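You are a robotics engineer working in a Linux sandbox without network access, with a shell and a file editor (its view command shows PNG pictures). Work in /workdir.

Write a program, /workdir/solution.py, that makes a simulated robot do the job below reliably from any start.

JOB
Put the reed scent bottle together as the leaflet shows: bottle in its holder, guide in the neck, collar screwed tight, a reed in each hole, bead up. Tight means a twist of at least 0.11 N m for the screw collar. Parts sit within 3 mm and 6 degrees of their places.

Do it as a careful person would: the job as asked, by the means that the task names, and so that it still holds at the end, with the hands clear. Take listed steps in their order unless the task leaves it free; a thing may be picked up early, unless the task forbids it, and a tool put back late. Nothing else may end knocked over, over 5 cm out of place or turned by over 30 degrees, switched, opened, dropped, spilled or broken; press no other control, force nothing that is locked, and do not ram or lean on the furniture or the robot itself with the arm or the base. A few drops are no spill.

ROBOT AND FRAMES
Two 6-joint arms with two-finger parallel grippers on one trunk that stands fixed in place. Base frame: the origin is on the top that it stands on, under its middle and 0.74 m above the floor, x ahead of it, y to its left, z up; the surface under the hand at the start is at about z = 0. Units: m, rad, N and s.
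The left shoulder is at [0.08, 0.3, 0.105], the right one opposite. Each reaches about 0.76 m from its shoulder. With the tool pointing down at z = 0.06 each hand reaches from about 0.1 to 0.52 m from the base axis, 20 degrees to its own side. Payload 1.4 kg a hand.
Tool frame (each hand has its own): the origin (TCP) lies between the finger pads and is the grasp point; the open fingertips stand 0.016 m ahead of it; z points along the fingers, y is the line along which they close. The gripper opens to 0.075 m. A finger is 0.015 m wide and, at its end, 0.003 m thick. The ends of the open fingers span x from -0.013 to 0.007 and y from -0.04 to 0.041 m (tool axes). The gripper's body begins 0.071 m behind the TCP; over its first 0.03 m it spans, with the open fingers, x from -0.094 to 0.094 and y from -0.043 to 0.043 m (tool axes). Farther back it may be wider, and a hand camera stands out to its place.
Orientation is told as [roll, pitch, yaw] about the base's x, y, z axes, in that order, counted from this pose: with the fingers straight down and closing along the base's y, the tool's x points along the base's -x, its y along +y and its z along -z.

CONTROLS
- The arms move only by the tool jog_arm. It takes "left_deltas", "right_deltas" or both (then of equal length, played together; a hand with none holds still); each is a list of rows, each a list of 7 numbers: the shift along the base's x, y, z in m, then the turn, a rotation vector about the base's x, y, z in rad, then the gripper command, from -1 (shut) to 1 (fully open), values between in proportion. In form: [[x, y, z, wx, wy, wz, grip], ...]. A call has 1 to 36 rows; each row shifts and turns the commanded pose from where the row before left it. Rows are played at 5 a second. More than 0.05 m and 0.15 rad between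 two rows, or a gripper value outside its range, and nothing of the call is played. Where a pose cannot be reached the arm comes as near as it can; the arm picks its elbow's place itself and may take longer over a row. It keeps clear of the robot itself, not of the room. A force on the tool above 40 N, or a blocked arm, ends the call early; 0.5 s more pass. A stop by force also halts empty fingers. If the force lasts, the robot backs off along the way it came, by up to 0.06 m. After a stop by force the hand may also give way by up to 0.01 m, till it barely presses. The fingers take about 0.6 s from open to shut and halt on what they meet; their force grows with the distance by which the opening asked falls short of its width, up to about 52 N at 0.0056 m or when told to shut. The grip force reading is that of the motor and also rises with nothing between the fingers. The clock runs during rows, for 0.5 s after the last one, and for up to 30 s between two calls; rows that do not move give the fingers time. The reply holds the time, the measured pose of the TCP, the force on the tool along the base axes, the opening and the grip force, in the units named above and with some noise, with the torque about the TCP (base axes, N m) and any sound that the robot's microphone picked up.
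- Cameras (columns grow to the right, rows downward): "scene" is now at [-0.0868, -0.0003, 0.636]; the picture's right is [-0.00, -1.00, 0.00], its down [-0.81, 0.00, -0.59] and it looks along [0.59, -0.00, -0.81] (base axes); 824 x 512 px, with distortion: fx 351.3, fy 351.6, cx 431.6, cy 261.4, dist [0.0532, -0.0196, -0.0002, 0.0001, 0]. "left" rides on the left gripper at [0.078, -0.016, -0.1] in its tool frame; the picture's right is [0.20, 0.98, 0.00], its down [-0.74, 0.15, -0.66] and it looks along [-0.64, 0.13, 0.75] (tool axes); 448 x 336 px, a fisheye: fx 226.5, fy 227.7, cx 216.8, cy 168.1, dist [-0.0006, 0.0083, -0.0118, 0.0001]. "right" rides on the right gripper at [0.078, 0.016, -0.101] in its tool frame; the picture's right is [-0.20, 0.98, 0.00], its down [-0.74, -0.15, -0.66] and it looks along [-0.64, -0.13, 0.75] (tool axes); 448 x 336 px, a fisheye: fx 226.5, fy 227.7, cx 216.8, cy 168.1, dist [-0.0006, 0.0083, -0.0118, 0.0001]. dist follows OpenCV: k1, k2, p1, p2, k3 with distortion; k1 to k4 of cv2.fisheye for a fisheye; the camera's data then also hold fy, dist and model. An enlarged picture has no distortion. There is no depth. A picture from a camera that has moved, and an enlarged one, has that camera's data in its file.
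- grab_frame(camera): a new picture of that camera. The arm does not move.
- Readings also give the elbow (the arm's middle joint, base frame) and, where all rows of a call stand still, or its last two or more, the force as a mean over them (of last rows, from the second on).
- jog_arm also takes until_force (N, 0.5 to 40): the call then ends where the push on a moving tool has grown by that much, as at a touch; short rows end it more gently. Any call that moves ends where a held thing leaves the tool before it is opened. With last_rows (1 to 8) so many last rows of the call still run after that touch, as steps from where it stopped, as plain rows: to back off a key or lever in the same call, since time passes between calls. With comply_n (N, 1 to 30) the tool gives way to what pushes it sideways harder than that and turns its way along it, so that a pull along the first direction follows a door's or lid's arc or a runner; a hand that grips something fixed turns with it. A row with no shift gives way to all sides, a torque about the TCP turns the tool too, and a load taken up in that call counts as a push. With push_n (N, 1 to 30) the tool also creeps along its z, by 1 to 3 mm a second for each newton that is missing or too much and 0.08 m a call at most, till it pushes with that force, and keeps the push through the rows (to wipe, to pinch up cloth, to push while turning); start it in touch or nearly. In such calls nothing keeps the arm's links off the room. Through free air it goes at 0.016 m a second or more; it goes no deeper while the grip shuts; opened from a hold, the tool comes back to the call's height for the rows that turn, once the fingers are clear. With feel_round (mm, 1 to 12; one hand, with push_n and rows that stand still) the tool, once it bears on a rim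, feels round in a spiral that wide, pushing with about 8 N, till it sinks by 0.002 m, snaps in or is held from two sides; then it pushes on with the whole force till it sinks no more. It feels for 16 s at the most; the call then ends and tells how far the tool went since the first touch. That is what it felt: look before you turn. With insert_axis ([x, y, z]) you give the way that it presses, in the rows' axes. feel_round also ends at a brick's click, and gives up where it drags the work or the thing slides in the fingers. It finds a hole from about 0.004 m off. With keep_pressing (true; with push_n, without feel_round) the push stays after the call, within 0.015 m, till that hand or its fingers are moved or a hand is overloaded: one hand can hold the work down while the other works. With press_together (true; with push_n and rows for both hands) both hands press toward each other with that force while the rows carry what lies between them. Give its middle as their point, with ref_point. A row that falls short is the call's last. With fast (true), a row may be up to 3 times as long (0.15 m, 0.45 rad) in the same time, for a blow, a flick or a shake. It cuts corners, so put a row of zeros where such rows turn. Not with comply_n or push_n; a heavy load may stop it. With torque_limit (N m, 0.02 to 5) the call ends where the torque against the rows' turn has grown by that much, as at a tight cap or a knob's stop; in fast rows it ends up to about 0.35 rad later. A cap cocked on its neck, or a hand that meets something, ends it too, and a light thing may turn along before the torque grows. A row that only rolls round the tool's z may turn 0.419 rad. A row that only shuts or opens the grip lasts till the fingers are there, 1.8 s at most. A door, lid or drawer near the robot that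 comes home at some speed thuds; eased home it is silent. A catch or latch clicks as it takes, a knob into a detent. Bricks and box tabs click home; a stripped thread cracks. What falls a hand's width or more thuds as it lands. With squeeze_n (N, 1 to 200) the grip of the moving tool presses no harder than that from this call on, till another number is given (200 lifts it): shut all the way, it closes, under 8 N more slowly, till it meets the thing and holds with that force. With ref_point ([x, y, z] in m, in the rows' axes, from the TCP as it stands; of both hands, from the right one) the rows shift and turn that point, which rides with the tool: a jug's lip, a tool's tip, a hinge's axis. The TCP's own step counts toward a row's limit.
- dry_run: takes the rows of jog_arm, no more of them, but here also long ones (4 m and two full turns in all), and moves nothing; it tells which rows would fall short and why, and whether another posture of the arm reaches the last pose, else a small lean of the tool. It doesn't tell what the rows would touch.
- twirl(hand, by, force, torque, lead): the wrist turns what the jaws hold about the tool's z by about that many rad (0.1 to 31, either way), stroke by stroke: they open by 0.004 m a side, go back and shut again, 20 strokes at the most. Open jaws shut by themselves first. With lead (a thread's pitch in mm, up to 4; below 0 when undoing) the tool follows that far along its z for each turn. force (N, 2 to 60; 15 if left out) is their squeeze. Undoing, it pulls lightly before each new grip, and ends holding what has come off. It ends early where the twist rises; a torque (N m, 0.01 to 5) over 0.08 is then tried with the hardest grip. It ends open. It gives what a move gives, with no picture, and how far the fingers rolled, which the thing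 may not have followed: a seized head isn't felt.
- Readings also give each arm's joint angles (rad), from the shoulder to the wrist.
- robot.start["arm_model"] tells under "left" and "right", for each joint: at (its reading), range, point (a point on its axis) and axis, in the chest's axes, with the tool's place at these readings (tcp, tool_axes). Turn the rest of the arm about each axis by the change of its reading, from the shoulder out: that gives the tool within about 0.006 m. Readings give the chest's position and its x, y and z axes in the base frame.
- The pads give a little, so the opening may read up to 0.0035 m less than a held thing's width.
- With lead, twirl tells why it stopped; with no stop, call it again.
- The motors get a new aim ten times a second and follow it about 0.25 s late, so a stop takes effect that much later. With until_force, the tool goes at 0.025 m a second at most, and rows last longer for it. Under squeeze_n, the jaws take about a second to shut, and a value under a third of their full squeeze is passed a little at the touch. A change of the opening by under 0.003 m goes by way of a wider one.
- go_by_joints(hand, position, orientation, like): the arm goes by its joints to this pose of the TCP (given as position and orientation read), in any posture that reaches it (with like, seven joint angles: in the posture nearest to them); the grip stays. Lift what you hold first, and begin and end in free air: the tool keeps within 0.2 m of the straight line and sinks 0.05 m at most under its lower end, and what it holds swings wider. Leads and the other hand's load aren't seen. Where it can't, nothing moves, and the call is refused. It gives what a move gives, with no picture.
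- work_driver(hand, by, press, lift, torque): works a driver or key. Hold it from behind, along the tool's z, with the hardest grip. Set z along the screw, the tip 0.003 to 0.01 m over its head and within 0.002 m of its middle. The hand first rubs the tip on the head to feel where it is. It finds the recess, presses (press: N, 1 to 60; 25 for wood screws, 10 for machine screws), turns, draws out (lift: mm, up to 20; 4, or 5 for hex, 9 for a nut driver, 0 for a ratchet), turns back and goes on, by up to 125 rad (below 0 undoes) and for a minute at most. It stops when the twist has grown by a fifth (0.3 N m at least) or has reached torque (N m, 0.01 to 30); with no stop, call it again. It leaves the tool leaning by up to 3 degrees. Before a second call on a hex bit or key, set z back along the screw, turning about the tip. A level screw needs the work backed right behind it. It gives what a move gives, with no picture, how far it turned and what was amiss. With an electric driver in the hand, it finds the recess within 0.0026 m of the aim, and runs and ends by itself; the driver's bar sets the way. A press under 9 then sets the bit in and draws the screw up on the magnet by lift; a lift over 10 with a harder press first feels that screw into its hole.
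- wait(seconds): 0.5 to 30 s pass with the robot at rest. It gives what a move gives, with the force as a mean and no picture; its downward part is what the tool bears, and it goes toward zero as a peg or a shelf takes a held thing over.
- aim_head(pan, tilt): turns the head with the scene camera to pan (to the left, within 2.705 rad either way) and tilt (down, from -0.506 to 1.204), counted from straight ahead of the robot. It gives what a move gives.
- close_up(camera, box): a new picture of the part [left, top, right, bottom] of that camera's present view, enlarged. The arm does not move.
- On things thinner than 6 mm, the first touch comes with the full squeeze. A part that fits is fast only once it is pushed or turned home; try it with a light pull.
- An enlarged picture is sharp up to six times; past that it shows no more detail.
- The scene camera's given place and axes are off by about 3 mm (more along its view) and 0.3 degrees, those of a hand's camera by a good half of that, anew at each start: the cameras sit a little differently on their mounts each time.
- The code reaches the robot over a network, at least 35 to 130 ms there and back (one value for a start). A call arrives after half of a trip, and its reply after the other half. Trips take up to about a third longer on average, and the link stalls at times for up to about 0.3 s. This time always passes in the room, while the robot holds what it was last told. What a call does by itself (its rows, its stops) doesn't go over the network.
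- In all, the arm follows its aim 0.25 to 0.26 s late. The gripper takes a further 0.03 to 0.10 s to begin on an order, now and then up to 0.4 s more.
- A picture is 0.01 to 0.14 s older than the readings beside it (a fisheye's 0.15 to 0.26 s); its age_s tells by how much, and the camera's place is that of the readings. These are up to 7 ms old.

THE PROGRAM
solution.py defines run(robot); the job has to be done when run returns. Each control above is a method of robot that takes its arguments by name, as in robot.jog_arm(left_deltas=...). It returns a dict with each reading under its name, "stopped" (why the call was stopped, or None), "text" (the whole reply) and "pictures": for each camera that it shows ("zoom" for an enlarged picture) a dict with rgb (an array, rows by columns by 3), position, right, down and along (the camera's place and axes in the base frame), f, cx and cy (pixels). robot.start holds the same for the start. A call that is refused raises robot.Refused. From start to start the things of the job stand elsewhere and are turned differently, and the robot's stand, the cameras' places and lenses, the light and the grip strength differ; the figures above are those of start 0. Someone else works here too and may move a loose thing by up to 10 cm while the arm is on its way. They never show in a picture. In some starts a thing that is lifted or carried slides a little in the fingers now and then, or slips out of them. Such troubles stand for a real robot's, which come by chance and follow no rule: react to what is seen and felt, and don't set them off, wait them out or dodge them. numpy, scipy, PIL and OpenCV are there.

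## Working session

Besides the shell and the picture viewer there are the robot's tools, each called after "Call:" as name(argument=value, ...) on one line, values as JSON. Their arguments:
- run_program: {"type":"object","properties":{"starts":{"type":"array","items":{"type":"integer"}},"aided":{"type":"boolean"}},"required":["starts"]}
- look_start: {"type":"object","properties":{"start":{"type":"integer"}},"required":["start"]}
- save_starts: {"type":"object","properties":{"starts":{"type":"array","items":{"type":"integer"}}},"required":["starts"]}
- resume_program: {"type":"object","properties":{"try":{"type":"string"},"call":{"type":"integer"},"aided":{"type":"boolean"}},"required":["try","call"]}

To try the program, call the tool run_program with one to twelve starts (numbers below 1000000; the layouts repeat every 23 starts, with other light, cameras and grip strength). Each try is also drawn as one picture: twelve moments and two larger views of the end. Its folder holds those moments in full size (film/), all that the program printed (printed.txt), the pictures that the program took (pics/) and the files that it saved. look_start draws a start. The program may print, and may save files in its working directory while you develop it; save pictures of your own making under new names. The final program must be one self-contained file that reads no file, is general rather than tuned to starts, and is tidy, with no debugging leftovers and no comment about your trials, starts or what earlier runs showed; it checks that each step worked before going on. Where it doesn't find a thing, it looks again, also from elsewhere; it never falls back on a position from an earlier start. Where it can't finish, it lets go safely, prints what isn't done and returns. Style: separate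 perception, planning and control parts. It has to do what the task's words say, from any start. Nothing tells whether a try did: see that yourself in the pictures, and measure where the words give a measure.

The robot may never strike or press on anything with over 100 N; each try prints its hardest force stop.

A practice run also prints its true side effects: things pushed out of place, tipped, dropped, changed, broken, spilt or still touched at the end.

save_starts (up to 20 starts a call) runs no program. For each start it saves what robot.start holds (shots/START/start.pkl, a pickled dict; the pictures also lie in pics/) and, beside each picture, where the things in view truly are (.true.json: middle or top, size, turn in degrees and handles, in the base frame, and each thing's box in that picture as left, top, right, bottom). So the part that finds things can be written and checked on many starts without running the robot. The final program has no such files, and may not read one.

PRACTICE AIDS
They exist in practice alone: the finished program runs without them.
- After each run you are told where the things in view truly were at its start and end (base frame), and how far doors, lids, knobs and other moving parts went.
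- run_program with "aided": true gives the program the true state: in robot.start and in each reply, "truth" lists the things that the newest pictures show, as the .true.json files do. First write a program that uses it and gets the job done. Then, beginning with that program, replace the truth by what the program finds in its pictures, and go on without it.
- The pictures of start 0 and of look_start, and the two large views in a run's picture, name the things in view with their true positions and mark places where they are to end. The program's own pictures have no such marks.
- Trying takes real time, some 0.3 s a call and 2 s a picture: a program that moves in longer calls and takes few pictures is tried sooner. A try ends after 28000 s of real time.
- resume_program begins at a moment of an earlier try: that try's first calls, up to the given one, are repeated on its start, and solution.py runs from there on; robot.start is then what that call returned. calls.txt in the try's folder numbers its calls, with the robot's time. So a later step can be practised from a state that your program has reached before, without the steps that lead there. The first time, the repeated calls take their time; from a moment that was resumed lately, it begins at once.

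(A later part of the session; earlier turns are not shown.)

View /tmp/m.png

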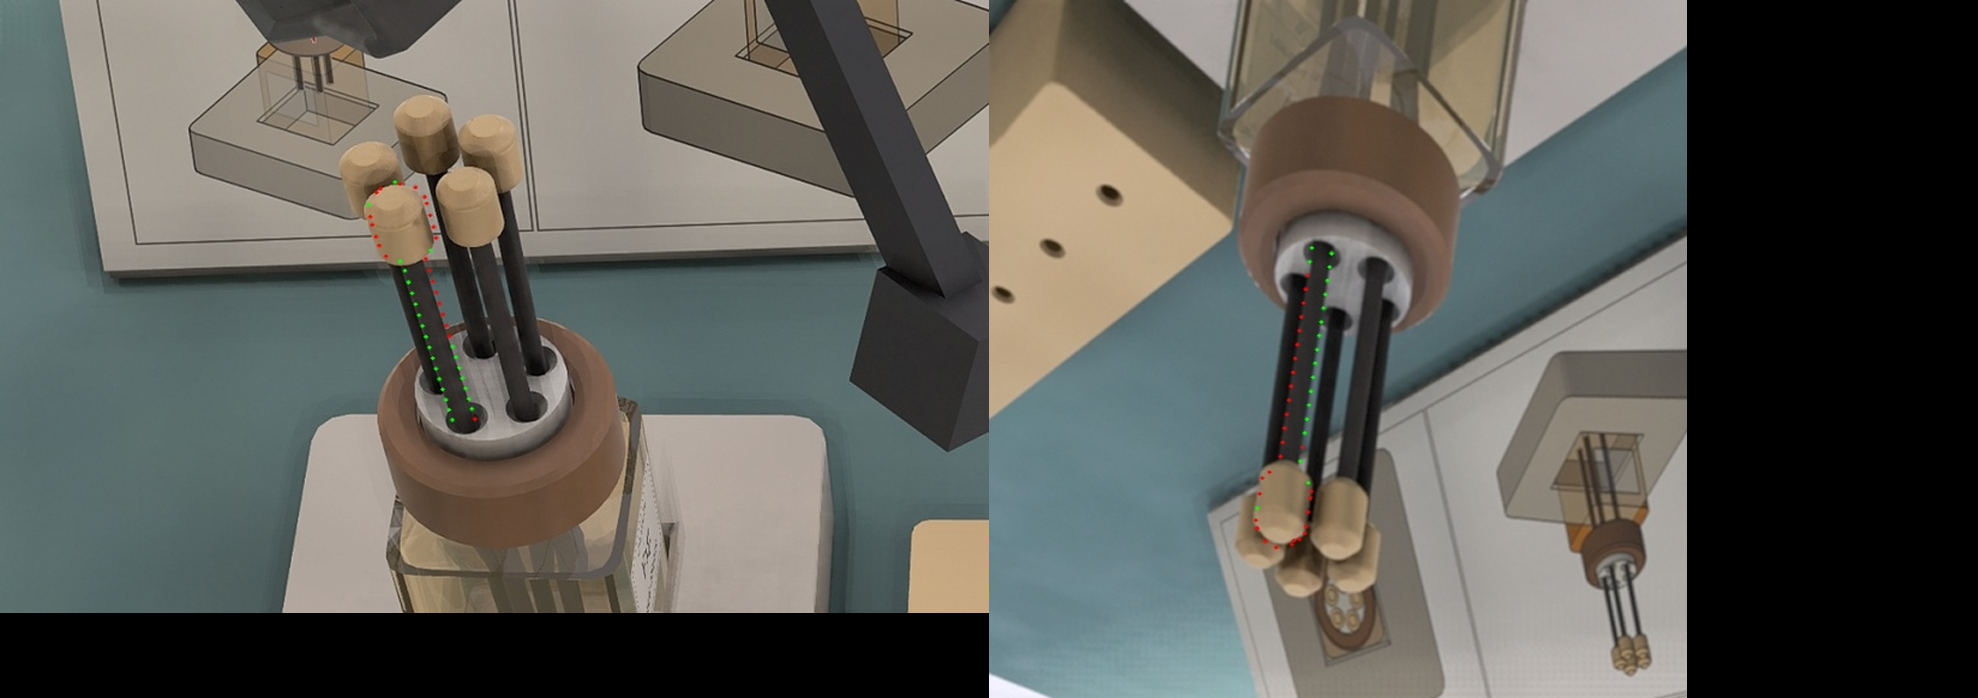

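```bash
cd /workdir; wc -l src/*.py; cat src/c_planning.py
```

```text
   339 src/a_geometry.py
   601 src/b_perception.py
   253 src/b_watch.py
   319 src/c_planning.py
   327 src/c_plans.py
   222 src/d_control.py
   458 src/e_job.py
  2519 total
# =============================================================================
# Planning
# =============================================================================

# Each joint's place in the link before it, and its axis.
JOINT_PLACES = np.array([[0, 0, 0], [0.02, 0, 0], [0, 0, 0.264], [-0.06, 0, 0.245], [0, 0, 0.074], [0, 0, 0]])
JOINT_AXES = np.array([Z, Y, Y, Y, -X, -Z])
LOW = np.array([-2.58, -1.536, 0.035, -1.536, -1.536, -2.059])
HIGH = np.array([2.58, 2.059, 3.054, 1.536, 1.536, 2.059])
TCP = np.array([0.044, 0, 0.1663])
WIDEST = 0.075
PARKED = np.array([0.8, -0.3, 1.35, 1.3, 0, 0])     # of the left arm; the right one mirrors it
LEANING = np.array([-0.5, 0.5, 0.42, 1.3, 0, 0])    # lets the head see what the parked arm hides


def balls_along(start, end, radius, count):
    return np.c_[np.linspace(start, end, count), np.full(count, radius)]


# The arm as convex groups of balls (x, y, z, radius), each with the link that carries it; 6 is the tool.
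ARM_PARTS = (
    (0, balls_along([0, 0, -0.07], [0.015, 0, 0.0], 0.048, 3)),
    (1, balls_along([0, 0, 0.05], [0, 0, 0.22], 0.04, 5)),
    (2, balls_along([0, 0, 0], [-0.06, 0, 0.05], 0.052, 3)),
    (2, balls_along([-0.06, 0, 0.09], [-0.06, 0, 0.245], 0.04, 5)),
    (3, np.array([[0, 0, 0.037, 0.04], [0, 0, 0.074, 0.04], [-0.045, 0, 0.074, 0.04]])),
    (6, balls_along([-0.044, 0, -0.145], [-0.044, 0, -0.112], 0.035, 2)),
    (6, np.vstack([balls_along([-0.081, y, -0.085], [-0.001, y, -0.085], 0.015, 5) for y in (-0.029, 0, 0.029)])))
# A finger's sections: z, least and greatest x, thickness.
FINGER_SECTIONS = ((0.0135, -0.008, 0.007, 0.003), (0.006, -0.014, 0.008, 0.004), (-0.004, -0.021, 0.008, 0.005),
                   (-0.015, -0.030, 0.009, 0.007), (-0.028, -0.040, 0.010, 0.011), (-0.042, -0.052, 0.011, 0.015),
                   (-0.058, -0.075, 0.012, 0.020))


def finger_parts(opening):
    """The two fingers, each as a tip and a root."""
    parts = []
    for sign in (1, -1):
        rows = []
        for z, least, greatest, thickness in FINGER_SECTIONS:
            radius, y = max(thickness / 2, 0.0025), sign * (opening + thickness) / 2
            count = 3 if z > -0.01 else 4
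            rows.append(balls_along([least + radius, y, z], [greatest - radius, y, z], radius, count))
        parts += [np.vstack(rows[:4]), np.vstack(rows[3:])]
    return parts


class ArmModel:
    """Where an arm and its camera truly are at given joint readings.

    The errors are learnt from pictures by a Kalman filter: offsets of the joints, their bending under
    the arm's weight, their play, and twists of the arm's stand and of the camera on its mount.
    """
    OFFSET, BEND, PLAY, STAND, MOUNT = slice(0, 6), slice(6, 9), slice(9, 15), slice(15, 21), slice(21, 27)
    PLAY_SPREAD = np.array([0.003, 0.002, 0.003, 0.005, 0.005, 0.005])
    UNLOADED = np.array([1, 0, 0, 0, 1, 1])     # joints whose play the arm's weight does not take up

    def __init__(self, sign):
        self.sign = sign
        self.base = np.array([0.06, 0.3 * sign, 0.105])
        self.mount = np.eye(4)
        self.errors = np.zeros(27)
        self.covariance = np.diag(np.square(np.r_[
            np.full(6, 0.025), 0.03, 0.06, 0.06, self.PLAY_SPREAD,
            0.006, 0.006, 0.002, 0.005, 0.005, 0.005, np.full(3, 0.002), np.full(3, 0.003)]))
        self.last_seen = np.zeros(6)

    def frames(self, joints):
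        """The poses of the links and the tool as read, for joint angles of shape (..., 6)."""
        joints = np.asarray(joints)
        steps = np.tile(np.eye(4), (*joints.shape, 1, 1))
        steps[..., :3, :3] = Rotation.from_rotvec(
            (joints[..., None] * JOINT_AXES).reshape(-1, 3)).as_matrix().reshape(*joints.shape, 3, 3)
        steps[..., :3, 3] = JOINT_PLACES
        frames = list(itertools.accumulate(np.moveaxis(steps, -3, 0), np.matmul, initial=pose(self.base)))[1:]
        return np.stack(frames + [frames[-1] @ pose(TCP)], axis=-3)

    def read_tool(self, joints):
        return self.frames(joints)[..., 6, :, :]

    def wrist_out(self, joints):
        """How far the wrist stands out from the axis of the arm's stand."""
        frames = self.frames(joints)
        return ((frames[..., 5, :3, 3] - self.base) * frames[..., 0, :3, 0]).sum(-1)

    def read_joints(self, tool):
        """The joint angles at which the tool is read to have a pose; not finite where it is out of reach."""
        wrist = apply(tool, -TCP) - self.base
        turn = azimuth(wrist)
        hand = rot(-turn * Z) @ tool[:3, :3] @ DOWN
        pitch = np.arctan2(hand[0, 2], hand[2, 2])
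        out = np.hypot(*wrist[:2]) - JOINT_PLACES[1, 0] + JOINT_PLACES[4, 2] * np.sin(pitch)
        up = wrist[2] + JOINT_PLACES[4, 2] * np.cos(pitch)
        upper, fore = np.linalg.norm(JOINT_PLACES[2:4], axis=1)
        cosine = (out ** 2 + up ** 2 - upper ** 2 - fore ** 2) / (2 * upper * fore)
        bend = np.arccos(cosine) if abs(cosine) < 1 else np.nan
        shoulder = np.arctan2(out, up) - np.arctan2(fore * np.sin(bend), upper + fore * np.cos(bend))
        elbow = bend + np.arctan2(-JOINT_PLACES[3, 0], JOINT_PLACES[3, 2])
        return np.array([turn, shoulder, elbow, pitch + np.pi - shoulder - elbow,
                         -np.arcsin(np.clip(hand[1, 2], -1, 1)), np.arctan2(hand[1, 0], hand[1, 1])])

    def true_frames(self, joints, errors=None):
        errors = self.errors if errors is None else errors
        frames = self.frames(joints)
        outward = np.einsum('...lk,...k->...l', frames[..., :3, 3], frames[..., 0, :3, 0])
        hand = (outward[..., 5:6] + outward[..., 6:]) / 2
        true = joints + errors[self.OFFSET] + errors[self.PLAY]
        true[..., 1:4] += errors[self.BEND] * (hand - outward[..., 1:4] - [0.3, 0.2, 0.0])
        return twisted(np.eye(4), errors[self.STAND], self.base) @ self.frames(true)

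    def tool(self, joints):
        return self.true_frames(joints)[..., 6, :, :]

    def camera_in_tool(self, errors=None):
        errors = self.errors if errors is None else errors
        return twisted(self.mount, errors[self.MOUNT], self.mount[:3, 3])

    def camera(self, joints, errors=None):
        return self.true_frames(joints, errors)[6] @ self.camera_in_tool(errors)

    def joints_for(self, tool, rounds=3):
        """The readings at which the tool truly has a pose, or None where the arm cannot take it."""
        joints = self.read_joints(tool)
        for _ in range(rounds):
            if np.isfinite(joints).all():
                joints = self.read_joints(tool @ inv(self.tool(joints)) @ self.read_tool(joints))
        return joints if leeway(joints) > 0.025 else None

    def raised(self, tool, lift):
        """A pose over a given one, tilted about the line of the fingers as little as the arm's reach allows."""
        for tilt in sorted(np.arange(-0.3, 0.61, 0.1), key=abs):
            above = shifted(tool, lift * Z) @ pose(rotation=rot(-tilt * Y))
            joints = self.joints_for(above, rounds=1)
            if joints is not None and leeway(joints) > 0.06:
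                return above
        raise Trouble('the arm cannot reach that high')

    def _slopes(self, joints, centre):
        camera = self.camera(joints)
        return np.array([twist_between(camera, self.camera(joints, self.errors + step), centre)
                         for step in 1e-5 * np.eye(27)]).T / 1e-5

    def doubt(self, joints, centre):
        """The covariance of the camera's pose, as a twist about a centre."""
        kept = np.ones(27)
        moves = np.abs(joints - self.last_seen)
        kept[self.PLAY] = np.exp(-np.linalg.norm(moves) / 0.4 - np.minimum(moves * self.UNLOADED / 0.02, 0.7))
        self.last_seen = joints
        self.errors = self.errors * kept
        self.covariance = self.covariance * np.outer(kept, kept)
        self.covariance[self.PLAY, self.PLAY] += np.diag(self.PLAY_SPREAD ** 2 * (1 - kept[self.PLAY] ** 2))
        slopes = self._slopes(joints, centre)
        return slopes @ self.covariance @ slopes.T

    def _learn(self, slopes, miss, before, after):
        """Takes in a fit that moved something by miss and shrank its covariance from before to after."""
        gain = self.covariance @ slopes.T @ np.linalg.inv(before)
        self.errors = self.errors + gain @ miss
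        self.covariance = self.covariance - gain @ (before - after) @ gain.T

    def learn_camera(self, joints, fit, prior):
        """Takes in a fit of things that were seen from the camera, with the prior that it had."""
        self._learn(self._slopes(joints, fit.centre), -fit.twist, prior, fit.covariance + 0.002 * prior)

    def learn_mount(self, view, opening):
        """Finds the camera's place on the hand from the fingers in a view given in the tool's frame."""
        prior = np.diag(np.square([0.002] * 3 + [1e-5] * 3))
        fit = fit_edges([view], lambda _, step: finger_edges(opening).moved(step), np.zeros(3), prior)
        if fit.quality > 0.6:
            self._learn(np.eye(27)[self.MOUNT][:3], -fit.twist[:3], prior[:3, :3],
                        fit.covariance[:3, :3] + 0.04 * prior[:3, :3])

    def parts(self, joints, opening, load=None):
        """The arm's groups of balls in the base frame, each of shape (..., n, 4); a held thing comes last."""
        camera = self.mount[:3, 3] + [0.008, 0, -0.008]
        in_tool = [balls_along([0.03, camera[1], -0.10], camera, 0.022, 3), *finger_parts(opening)]
        if load is not None:
            in_tool.append(np.pad(apply(load.pose, hull_points(load.shape)), ((0, 0), (0, 1))))
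        frames = self.true_frames(np.asarray(joints))
        parts = []
        for link, balls in (*ARM_PARTS, *((6, balls) for balls in in_tool)):
            frame = frames[..., link, :3, :]
            centres = np.einsum('...ij,nj->...ni', frame[..., :3], balls[:, :3]) + frame[..., None, :, 3]
            parts.append(np.concatenate([centres, np.broadcast_to(balls[:, 3:], (*centres.shape[:-1], 1))], -1))
        return parts


def leeway(joints):
    """How far the joints are from their nearest stop."""
    return np.minimum(joints - LOW, HIGH - joints).min() if np.isfinite(joints).all() else -1.0


def sight_gap(eye, points, parts):
    """How near the lines from an eye to some points come to groups of balls."""
    balls = np.vstack(parts)
    return (cdist(np.linspace(points, eye, 50)[:-3].reshape(-1, 3), balls[:, :3]) - balls[:, 3]).min()


def share_against(eye, points, parts):
    """The share of some points that an eye sees before or behind groups of balls."""
    balls, sights = np.vstack(parts), unit(points - eye)
    along = sights @ (balls[:, :3] - eye).T
    beside = np.sqrt(np.maximum(np.square(balls[:, :3] - eye).sum(1) - along ** 2, 0))
    return np.any((beside < balls[:, 3] + 0.01) & (along > balls[:, 3] + 0.04), axis=1).mean()


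CHANCE = np.random.default_rng(0)
POLE = Thing(Shape('pole', (Prism(0.065, 0, 0.9),), (None,)), pose((-0.02, 0, 0)))


class Space:
    """The room that an arm has to move in, with its fingers at an opening and perhaps with a load.

    Up to whim is added to each cost by chance, so that a step that is tried again is planned otherwise.
    """
    OVERHANG = 0.06     # past the table's sides
    WRIST_OUT = 0.07    # nearer to the axis of its stand, the wrist does not follow its rows

    def __init__(self, model, things, sides, other_arm, opening, load, whim):
        self.model, self.things, self.opening, self.load, self.whim = model, [POLE, *things], opening, load, whim
        self.sides = sides[0] - self.OVERHANG, sides[1] + self.OVERHANG
        self.floor = 0.0    # the height that the hand has to stay over
        self.other_arm = np.vstack(other_arm[:7] + [part[::3] for part in other_arm[7:]])

    def gap_to_other_arm(self, joints):
        balls = np.vstack(self.model.parts(joints, self.opening, self.load)[1:])
        return (cdist(balls[:, :3], self.other_arm[:, :3]) - balls[:, 3:] - self.other_arm[:, 3]).min()

    def clearance(self, joints):
        """The least distance to anything, for joint angles of shape (n, 6)."""
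        parts = self.model.parts(joints, self.opening, self.load)
        balls, hand = np.concatenate(parts[1:], axis=1), np.concatenate(parts[5:], axis=1)
        gaps = [balls[..., 2], balls[..., 1] - self.sides[0], self.sides[1] - balls[..., 1]]
        gaps += [thing.distance(balls[..., :3]) for thing in self.things]
        gaps.append((cdist(balls[..., :3].reshape(-1, 3), self.other_arm[:, :3]) - self.other_arm[:, 3])
                    .min(1).reshape(balls.shape[:2]))
        own = np.concatenate([parts[0], parts[1][:, :3]], axis=1)[:, None]
        to_own = np.linalg.norm(hand[:, :, None, :3] - own[..., :3], axis=3) - own[..., 3] - hand[:, :, None, 3]
        return np.min([(np.min(gaps, axis=0) - balls[..., 3]).min(1), to_own.min((1, 2)),
                       (hand[..., 2] - hand[..., 3]).min(1) - self.floor,
                       self.model.wrist_out(joints) - self.WRIST_OUT], axis=0)

    def cost(self, tools, least):
        """What speaks against taking these tool poses one after the other, and the joints at the first."""
        joints = [self.model.joints_for(tool, rounds=1) for tool in tools]
        if any(angles is None for angles in joints):
            return np.inf, None
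        room, clearance = min(map(leeway, joints)), self.clearance(np.array(joints)).min()
        if room < 0.07 or clearance < least:
            return np.inf, None
        return (4 * max(0.25 - room, 0) + 60 * max(least + 0.02 - clearance, 0)
                + 0.3 * abs(joints[0][4]) + 0.1 * abs(joints[0][5]) + self.whim * CHANCE.random()), joints[0]

    def _waypoints(self, start, goal, scattered):
        """Postures over the direct way, and some more scattered round those."""
        points = []
        tilts = (0.0,) if self.load is not None else (0.0, 0.5, 1.0)
        for joints in np.linspace(start, goal, 5):
            tool, outward = self.model.read_tool(joints), heading(joints[0])
            for lift, pull, tilt in itertools.product((0, 0.025, 0.06, 0.11, 0.18), (0, 0.06, 0.14, -0.07), tilts):
                twist = np.r_[lift * Z - pull * outward, tilt * np.cross(outward, Z)]
                points.append(self.model.read_joints(twisted(tool, twist, tool[:3, 3])))
        random = np.random.default_rng(scattered)
        for share in random.uniform(-0.2, 1.2, scattered).clip(0, 1):
            tool = self.model.read_tool(start + share * (goal - start))
            twist = random.normal([0, 0, 0.05, 0, 0, 0], [0.06, 0.06, 0.04] + [0.3 * (self.load is None)] * 2 + [0.4])
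            points.append(self.model.read_joints(twisted(tool, twist, tool[:3, 3])))
        return np.array([start, goal] + [point for point in points if leeway(point) > 0.06])

    def _search(self, start, goal, margin, slope, scattered):
        """A way that keeps a margin; from an end that has less, the clearance has to grow at a slope."""
        ends = self.model.tool(np.array([start, goal]))
        at_ends = self.clearance(np.array([start, goal])) - 0.002
        leans = [lean_of(end @ self.load.pose) for end in ends] if self.load is not None else None

        def is_clear(joints):
            tools = self.model.tool(joints)
            away = np.linalg.norm(tools[:, None, :3, 3] - ends[:, :3, 3], axis=2)
            clear = self.clearance(joints) > np.minimum(margin, (at_ends + slope * away).min(1))
            if leans is not None:
                clear &= (tools @ self.load.pose)[:, 2, 2] > np.cos(max(leans) + 0.2)
            return clear

        def is_open(first, second):
            way = np.linspace(first, second, 3 + int(np.abs(second - first).max() / 0.035))
            return is_clear(way[1::6]).all() and is_clear(way).all()

        if is_open(start, goal):
            return [start, goal]
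        points = self._waypoints(start, goal, scattered)
        points = points[np.r_[True, True, is_clear(points[2:])]] if len(points) > 2 else points
        lengths = cdist(*[points * [1, 1, 0.8, 0.5, 0.5, 0.3]] * 2) + 0.15
        queue, came_from, checks = [(0.0, 0.0, 0, 0)], {}, 0
        while queue and checks < 900:
            _, so_far, node, before = heapq.heappop(queue)
            checks += node not in came_from
            if node in came_from or (node and not is_open(points[before], points[node])):
                continue
            came_from[node] = before
            if node == 1:
                way = [1]
                while way[-1]:
                    way.append(came_from[way[-1]])
                return list(points[way[::-1]])
            for after in set(range(len(points))) - set(came_from):
                length = so_far + lengths[node, after]
                heapq.heappush(queue, (length + 2 * lengths[after, 1] * (after != 1), length, after, node))
        return None

    def path(self, start, goal):
        """A clear way between two postures, as a list of postures; a load stays level."""
        for demands in ((0.032, 0.35, 0), (0.028, 0.15, 0), (0.022, 0.1, 100), (0.014, 0.1, 200)):
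            way = self._search(start, goal, *demands)
            dbg('  way', demands, way and len(way)) if way is None or demands[0] < .03 else None
            if way is not None:
                return way
        raise Trouble('there is no clear way for the arm')
```

```bash
cd /workdir; cat src/c_plans.py
```

```text
STANDING_TILTS = (0.0, 0.15, 0.3, 0.45, 0.6, 0.8)   # of the tool against the axis of a part
LYING_TILTS = (0.8, 1.0, 1.2, 1.57, -0.8, -1.0, -1.2, -1.57)
REED_TILTS = (0.9, 0.75, 1.05, 1.2, 1.35, 1.5, -0.9, -0.7, -1.2, -1.5)
REED_STAGE = 0.130          # the height of a reed's tip as it comes to the guide
REED_RELEASE = A_REED.seat + REED_LENGTH + 0.004 - A_REED.tip_height    # keeps the fingers over the other beads


def held_frame(thing, yaw):
    """The frame by which a thing is held at a yaw: z is its axis, squared to the table, and the fingers close along y."""
    axis, across = unit(thing.axis * [1, 1, 0]) if lies(thing.pose) else Z, heading(yaw + np.pi / 2)
    if thing.shape is BOTTLE:
        across = max((sign * face for face in thing.pose[:3, :2].T for sign in (1, -1)), key=across.dot) * [1, 1, 0]
    across, height = unit(across - axis * (across @ axis)), PART_OF[thing.shape].tip_height
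    point = apply(thing.pose, height * Z)
    if lies(thing.pose):
        point[2] = max(point[2], 0.012)
    return pose(point - height * axis, np.c_[np.cross(across, axis), across, axis])


def between_pads(load):
    """A held thing, in the tool's frame, as the flat pads centre and square it."""
    up = unit(load.axis * [1, 0, 1])
    square = np.c_[np.cross(Y, up), Y, up]
    yaw = azimuth(square.T @ load.pose[:3, 0])
    if load.shape is BOTTLE:
        yaw -= wrap(yaw, np.pi / 2)
    grasp = -load.position @ load.axis
    return Thing(load.shape, pose(apply(load.pose, grasp * Z) * [1, 0, 1] - grasp * up, square @ rot(yaw * Z)))


def grip_of(load):
    """The tool's pose in the frame by which its load is held."""
    return upright(np.zeros(3), -azimuth(np.cross(load.pose[1, :3], Z))) @ inv(load.pose)


def tool_holding(load, position, yaw):
    """The tool's pose, turned to a yaw, at which its load stands upright at a position."""
    return upright(position, yaw) @ grip_of(load)


def viewpoints(space, points, distances, tilts):
    """Postures from which an arm's camera faces one of some points, the best first, each with its cost."""
    found, model = [], space.model
    space.floor = 0.05
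    for point, distance, roll, tilt, aside in itertools.product(
            points, distances, np.arange(-1.6, 1.7, 0.4), tilts, (0.25, 0.45)):
        turn = rot((azimuth(point - model.base) + roll) * Z) @ rot(-tilt * Y) @ DOWN
        tool = pose(point - turn @ (model.mount[:3, 3] + distance * unit(np.array([-aside, 0, 1]))), turn)
        cost, joints = space.cost([tool], 0.035)
        if joints is not None:
            found.append((cost + 10 * distance + abs(tilt - tilts[0]), joints))
    return sorted(found, key=lambda pair: pair[0])


def best_yaw(space, thing, grip, steps):
    """The cheapest yaw for holding a thing where it is and at some steps from there, with its cost."""
    if lies(thing.pose):
        yaws = azimuth(thing.axis) + np.array([0, np.pi])
    elif thing.shape is BOTTLE:
        yaws = thing.yaw + np.arange(4) * np.pi / 2
    else:
        yaws = azimuth(thing.position - space.model.base) + np.arange(-2.0, 2.1, 0.25)
    return min((space.cost([step @ held_frame(thing, yaw) @ grip for step in (np.eye(4), *steps)], 0.002)[0], yaw)
               for yaw in yaws)


@dataclass
class Transfer:
    """One carry of a part: to its seat, or to a stop on the table where it is gripped anew."""
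    hand: object
    tilt: float
    take_yaw: float
    put_yaw: float
    stop: Thing = None


@dataclass
class Insertion:
    """How a held reed goes into a hole."""
    yaw: float
    hole: int
    stage: np.ndarray       # where its tip is measured first, beside the guide
    lookout: np.ndarray     # the posture of the watching arm, or None where that may stay
    flaws: float            # of the view from there


class Planner:
    """Chooses hands, grips, viewpoints and ways."""

    def __init__(self, hands, world):
        self.hands, self.world = hands, world
        self.whim = 0.0

    def space(self, hand, opening=None, load=None, without=(), other_arm=None):
        return Space(hand.model, self.world.others(*without), self.world.table_sides,
                     hand.other.parts() if other_arm is None else other_arm,
                     hand.opening if opening is None else opening, load, self.whim)

    def space_alone(self, hand, opening, without):
        """The room that a hand has once the other one is parked."""
        return self.space(hand, opening, None, without, hand.other.model.parts(hand.other.parked, WIDEST))

    def plan_parking(self, hand):
        """The parked posture, swung aside as far as the room allows."""
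        postures = np.array([hand.mirrored([swing, *PARKED[1:]]) for swing in np.linspace(PARKED[0], 0, 9)])
        return postures[np.argmax(self.space(hand, WIDEST).clearance(postures) > 0.02)]

    def way(self, hand, joints):
        """A way to a posture; it passes over a loose bottle, wherever that may have been moved to."""
        space = self.space(hand, load=hand.load)
        if BOTTLE not in self.world.assembled and not hand.load:
            space.floor = BOTTLE.height - 0.015
        return space.path(hand.joints, joints)[1:]

    def plan_rise(self, hand):
        """A pose straight over the hand's, if the arm has room there."""
        above = hand.model.raised(hand.tool, 0.04)
        now, then = self.space(hand).clearance(np.array([hand.joints, hand.model.joints_for(above, rounds=1)]))
        if then < min(now - 0.003, 0.015):
            raise Trouble(f'the {hand.side} arm has no room to rise')
        return above

    def two_looks(self, hand, thing):
        """Two unlike postures from which a hand's camera sees the holder or the rack."""
        if thing.shape is HOLDER:
            points, tilts = [thing.middle], (0, 0.2, 0.4, 0.6, 0.8)
        else:
            points = apply(thing.pose, [[-0.05, 0, 0.04], [0.05, 0, 0.04]])
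            tilts = (0, 0.3, 0.6, 0.9) if lies(thing.pose) else (0.6, 0.9, 0.3, 0)
        chosen = []
        for _, joints in viewpoints(self.space(hand, WIDEST), points, (0.23, 0.32), tilts):
            if all(np.abs(joints - before).max() > 0.7 for before in chosen):
                chosen.append(joints)
        return chosen[:2]

    # ---- Bottle, guide and collar ---------------------------------------------

    def holds(self, thing, keys, lift=0.05):
        """For pairs of a hand and a tilt, the cost and yaw of each that can hold a part at its pose."""
        part, found = PART_OF[thing.shape], {}
        in_holder = np.hypot(*(thing.middle - self.world[HOLDER].middle)[:2]) < 0.04
        without = [thing.shape] + (self.world.assembled if in_holder else [])
        for hand, tilt in keys:
            cost, yaw = best_yaw(self.space(hand, part.opening, without=without), thing, part.grip(tilt), [pose(lift * Z)])
            if cost < np.inf:
                found[hand, tilt] = cost + 0.75 * abs(tilt), yaw
        return found

    def first_holds(self, thing):
        return self.holds(thing, itertools.product(self.hands, LYING_TILTS if lies(thing.pose) else STANDING_TILTS))

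    def resting_places(self, shape, near, on_side, count):
        """Poses for a thing on the table with room round it, at a number of places near a point."""
        grid = np.array([[x, y, 0] for x in np.arange(0.12, 0.43, 0.02) for y in np.arange(-0.44, 0.45, 0.02)])
        others = self.world.others(*[shape] * (shape is not REED))
        room = np.min([thing.distance(grid + 0.02 * Z) for thing in others], axis=0)
        for hand in self.hands:
            room = np.minimum(room, np.linalg.norm((grid - hand.model.base)[:, :2], axis=1) - 0.1)
        cost = np.linalg.norm((grid - near)[:, :2], axis=1) + 6 * np.maximum(0.08 - room, 0)
        places = [grid[k] for k in np.argsort(cost) if room[k] > 0.05][:3 * count:3]
        for place, turn in itertools.product(places, range(8 if on_side else 2 if shape is BOTTLE else 1)):
            thing = on_table(shape, place, on_side).turned(turn * np.pi / 4)
            if all(other.distance(thing.hull).min() > 0.015 for other in others):
                yield thing

    def plan_transfer(self, part):
        """A carry to the part's seat or, where one grip cannot do that, to a stop that is a step nearer."""
        def carry(takes, target, lift=0.05):
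            puts = self.holds(target, takes, lift)
            key = min(puts, key=lambda key: takes[key][0] + puts[key][0], default=None)
            return key and Transfer(*key, takes[key][1], puts[key][1])

        def carry_home(takes):
            return carry(takes, Thing(part.shape, self.world[HOLDER].pose @ pose(part.seat * Z)), part.clear + 0.02)

        source = self.world[part.shape]
        takes = self.first_holds(source)
        transfer = carry_home({key: hold for key, hold in takes.items() if 0 <= key[1] <= STANDING_TILTS[-1]})
        if transfer:
            return transfer
        middle = np.array([0.24, 0, 0])
        for stop in self.resting_places(part.shape, middle, False, 24 if lies(source.pose) else 8):
            transfer = carry(takes, stop)
            if transfer and carry_home(self.first_holds(stop)):
                transfer.stop = stop
                return transfer
        for stop in self.resting_places(part.shape, middle, True, 12) if lies(source.pose) else ():
            transfer = carry(takes, stop)
            if transfer and carry(self.first_holds(stop), on_table(part.shape, stop.middle * [1, 1, 0])):
                transfer.stop = stop
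                return transfer
        raise Trouble(f'no hand can bring the {part.shape.name}')

    def plan_rest(self, hand):
        """A free place where the hand can leave its load on the table, and the yaw for that."""
        held = hand.held
        space = self.space(hand, PART_OF[held.shape].opening)
        for stop in self.resting_places(held.shape, held.middle, held.shape is REED or lies(held.pose), 40):
            stop = stop.moved(pose(0.016 * Z)) if held.shape is REED else stop
            cost, yaw = best_yaw(space, stop, grip_of(hand.load), [pose(0.05 * Z)])
            if cost < np.inf:
                return stop, yaw
        raise Trouble(f'there is no place for the {held.shape.name}')

    def plan_strokes(self):
        """The hand, its tilt and the first and last yaw of the longest clockwise stroke round the collar."""
        place, plans = self.world[COLLAR].position, []
        for hand, tilt in itertools.product(self.hands, STANDING_TILTS[:4]):
            space = self.space(hand, THE_COLLAR.opening, without=self.world.assembled)
            yaws = azimuth(place - hand.model.base) + np.arange(1.65, -1.66, -0.15)
            free = [space.cost([upright(place + lift * Z, yaw) @ THE_COLLAR.grip(tilt) for lift in (0.002, -0.006)],
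                               0.008)[0] < np.inf for yaw in yaws]
            for is_free, run in itertools.groupby(zip(free, yaws), key=lambda pair: pair[0]):
                run = [yaw for _, yaw in run]
                if is_free and run[0] - run[-1] > 0.5:
                    plans.append((run[0] - run[-1] - 2 * tilt, hand, tilt, run[0], run[-1]))
        if not plans:
            raise Trouble('no hand has room to turn the collar')
        return max(plans, key=lambda plan: plan[0])[1:]

    # ---- Reeds --------------------------------------------------------------

    @property
    def watched(self):
        """Points that both cameras have to see while a reed goes in."""
        return self.world.guide_top + np.linspace(0, 0.08, 5)[:, None] * Z

    def way_out(self, reed):
        """The steps, each from where it is taken, that bring a reed into free air.

        In a rack that lies on its side a reed sags, and would jam unless it is levelled first.
        """
        if not (lies(reed.pose) and self.world.is_racked(reed)):
            return [pose(0.055 * Z)]
        out = unit(reed.axis * [1, 1, 0])
        level = twisted(np.eye(4), np.r_[0, 0, 0, REED_SAG * np.cross(out, Z)], apply(reed.pose, 0.018 * Z))
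        return [shifted(level, shift) for shift in (0 * Z, 0.055 * out, 0.055 * out + 0.04 * Z)]

    def over_guide(self, grip, yaw):
        """The tool's poses with a reed over the guide and with the reed in it."""
        return [upright([*self.world.guide_top[:2], z], yaw) @ grip for z in (REED_STAGE, REED_RELEASE)]

    def reed_yaw(self, hand, grip, head):
        """The cheapest yaw at which a hand can lower a reed into the guide in the head's sight, with its cost."""
        space, options = self.space_alone(hand, A_REED.opening, self.world.placed.values()), [(np.inf, 0.0)]
        for aside in np.arange(-2.0, 2.1, 0.25):
            yaw = azimuth(self.world.guide_top - hand.model.base) + aside
            cost, joints = space.cost(self.over_guide(grip, yaw), 0.006)
            if joints is not None:
                gap = sight_gap(head, self.watched, hand.model.parts(joints, A_REED.opening))
                options.append((cost + 60 * max(0.025 - gap, 0) + 2 * (abs(aside) > 1.3), yaw))
        return min(options)

    def plan_reed(self, head):
        """The hand, the reed, the tilt and the yaw with which to take the next reed."""
        plans = []
        for hand, tilt in itertools.product(self.hands[::-1], REED_TILTS):
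            dislike = 2 * (hand.side == 'left') + 3 * (tilt < 0)
            if any(plan[0] < dislike + 0.7 for plan in plans):
                continue
            put_cost, _ = self.reed_yaw(hand, A_REED.grip(tilt), head)
            for reed in self.world.reeds if put_cost < np.inf else ():
                cost, yaw = best_yaw(self.space_alone(hand, A_REED.opening, [reed]), reed, A_REED.grip(tilt), self.way_out(reed))
                if cost < np.inf:
                    plans.append((cost + put_cost + dislike + 0.5 * abs(abs(tilt) - 0.9), hand, reed, tilt, yaw))
        if not plans:
            raise Trouble('no hand can bring a reed')
        return min(plans, key=lambda plan: plan[0])[1:]

    def plan_lookout(self, watcher, head, high, low, tolerated):
        """A posture in which one arm sees the guide from another side than the head, and the flaws of that view.

        The working arm is given by its parts with the reed over the guide and with the reed in it.
        Where the present posture has fewer flaws than are tolerated, None is given for it.
        """
        watched = self.watched
        space = self.space(watcher, WIDEST, other_arm=[np.vstack(both) for both in zip(high, low)])

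        def flaws(joints):
            eye, own = watcher.model.camera(joints)[:3, 3], watcher.model.parts(joints, WIDEST)
            between = abs(np.sin(azimuth(eye - watched[0]) - azimuth(head - watched[0])))
            gap = min(sight_gap(eye, watched, high), sight_gap(head, watched, own))
            against = sum(share_against(start, watched + 0.02 * Z, high + own) for start in (eye, head))
            return (8 * (1 - between) + 4 * max(0.55 - unit(eye - watched[0])[2], 0) + 80 * max(0.04 - gap, 0)
                    + 5 * against + 80 * max(0.075 - space.clearance(joints[None])[0], 0))

        if flaws(watcher.joints) < tolerated:
            return None, flaws(watcher.joints)
        options = viewpoints(space, watched[2:3], (0.24, 0.29, 0.34), (0.6, 0.4, 0.8, 1.0, 0.2))
        if not options:
            raise Trouble('the other hand has no place to watch from')
        _, joints = min(options, key=lambda pair: pair[0] + flaws(pair[1]))
        return joints, flaws(joints)

    def plan_approach(self, hand, yaw, eyes, other_arm):
        """The next hole, and a place beside the guide that both eyes see freely and that is open toward it."""
        world, space, options = self.world, self.space(hand, load=hand.load, other_arm=other_arm), []
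        for way in map(heading, np.arange(0, 2 * np.pi, np.pi / 8)):
            stage = np.r_[(world.guide_top + 0.045 * way)[:2], REED_STAGE]
            cost, joints = space.cost([tool_holding(hand.load, stage, yaw)], 0.008)
            if joints is None:
                continue
            arms, stem = hand.model.parts(joints, hand.opening) + other_arm, stage + np.linspace(0, 0.09, 10)[:, None] * Z
            for eye in eyes:
                sight = unit((eye - stage) * [1, 1, 0])
                cost += 3 * max(0.6 - abs(np.cross(sight, way)[2]), 0) - 0.2 * sight @ way + 4 * share_against(eye, stem, arms) ** 2
            for number in set(range(REED_COUNT)) - set(world.placed):
                track = np.linspace(stage, world.hole(number), 20)
                if all(np.linalg.norm((track - world.hole(other))[:, :2], axis=1).min() > 0.0113 for other in world.placed):
                    options.append((cost + 5 * (world.hole(number) - world.guide_top) @ way, number, stage))
        if not options:
            raise Trouble('there is no open way to a hole')
        dbg('  approach cost %.2f' % min(option[0] for option in options))
        return min(options, key=lambda option: option[0])[1:]

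    def plan_insertion(self, hand, head, tolerated):
        watcher, grip = hand.other, grip_of(hand.load)
        cost, yaw = self.reed_yaw(hand, grip, head)
        if cost == np.inf:
            raise Trouble('the hand cannot hold the reed over the guide')
        high, low = (hand.model.parts(hand.model.joints_for(tool), A_REED.opening) for tool in self.over_guide(grip, yaw))
        lookout, flaws = self.plan_lookout(watcher, head, high, low, tolerated)
        joints = watcher.joints if lookout is None else lookout
        hole, stage = self.plan_approach(hand, yaw, [head, watcher.model.camera(joints)[:3, 3]], watcher.model.parts(joints, WIDEST))
        return Insertion(yaw, hole, stage, lookout, flaws)
```

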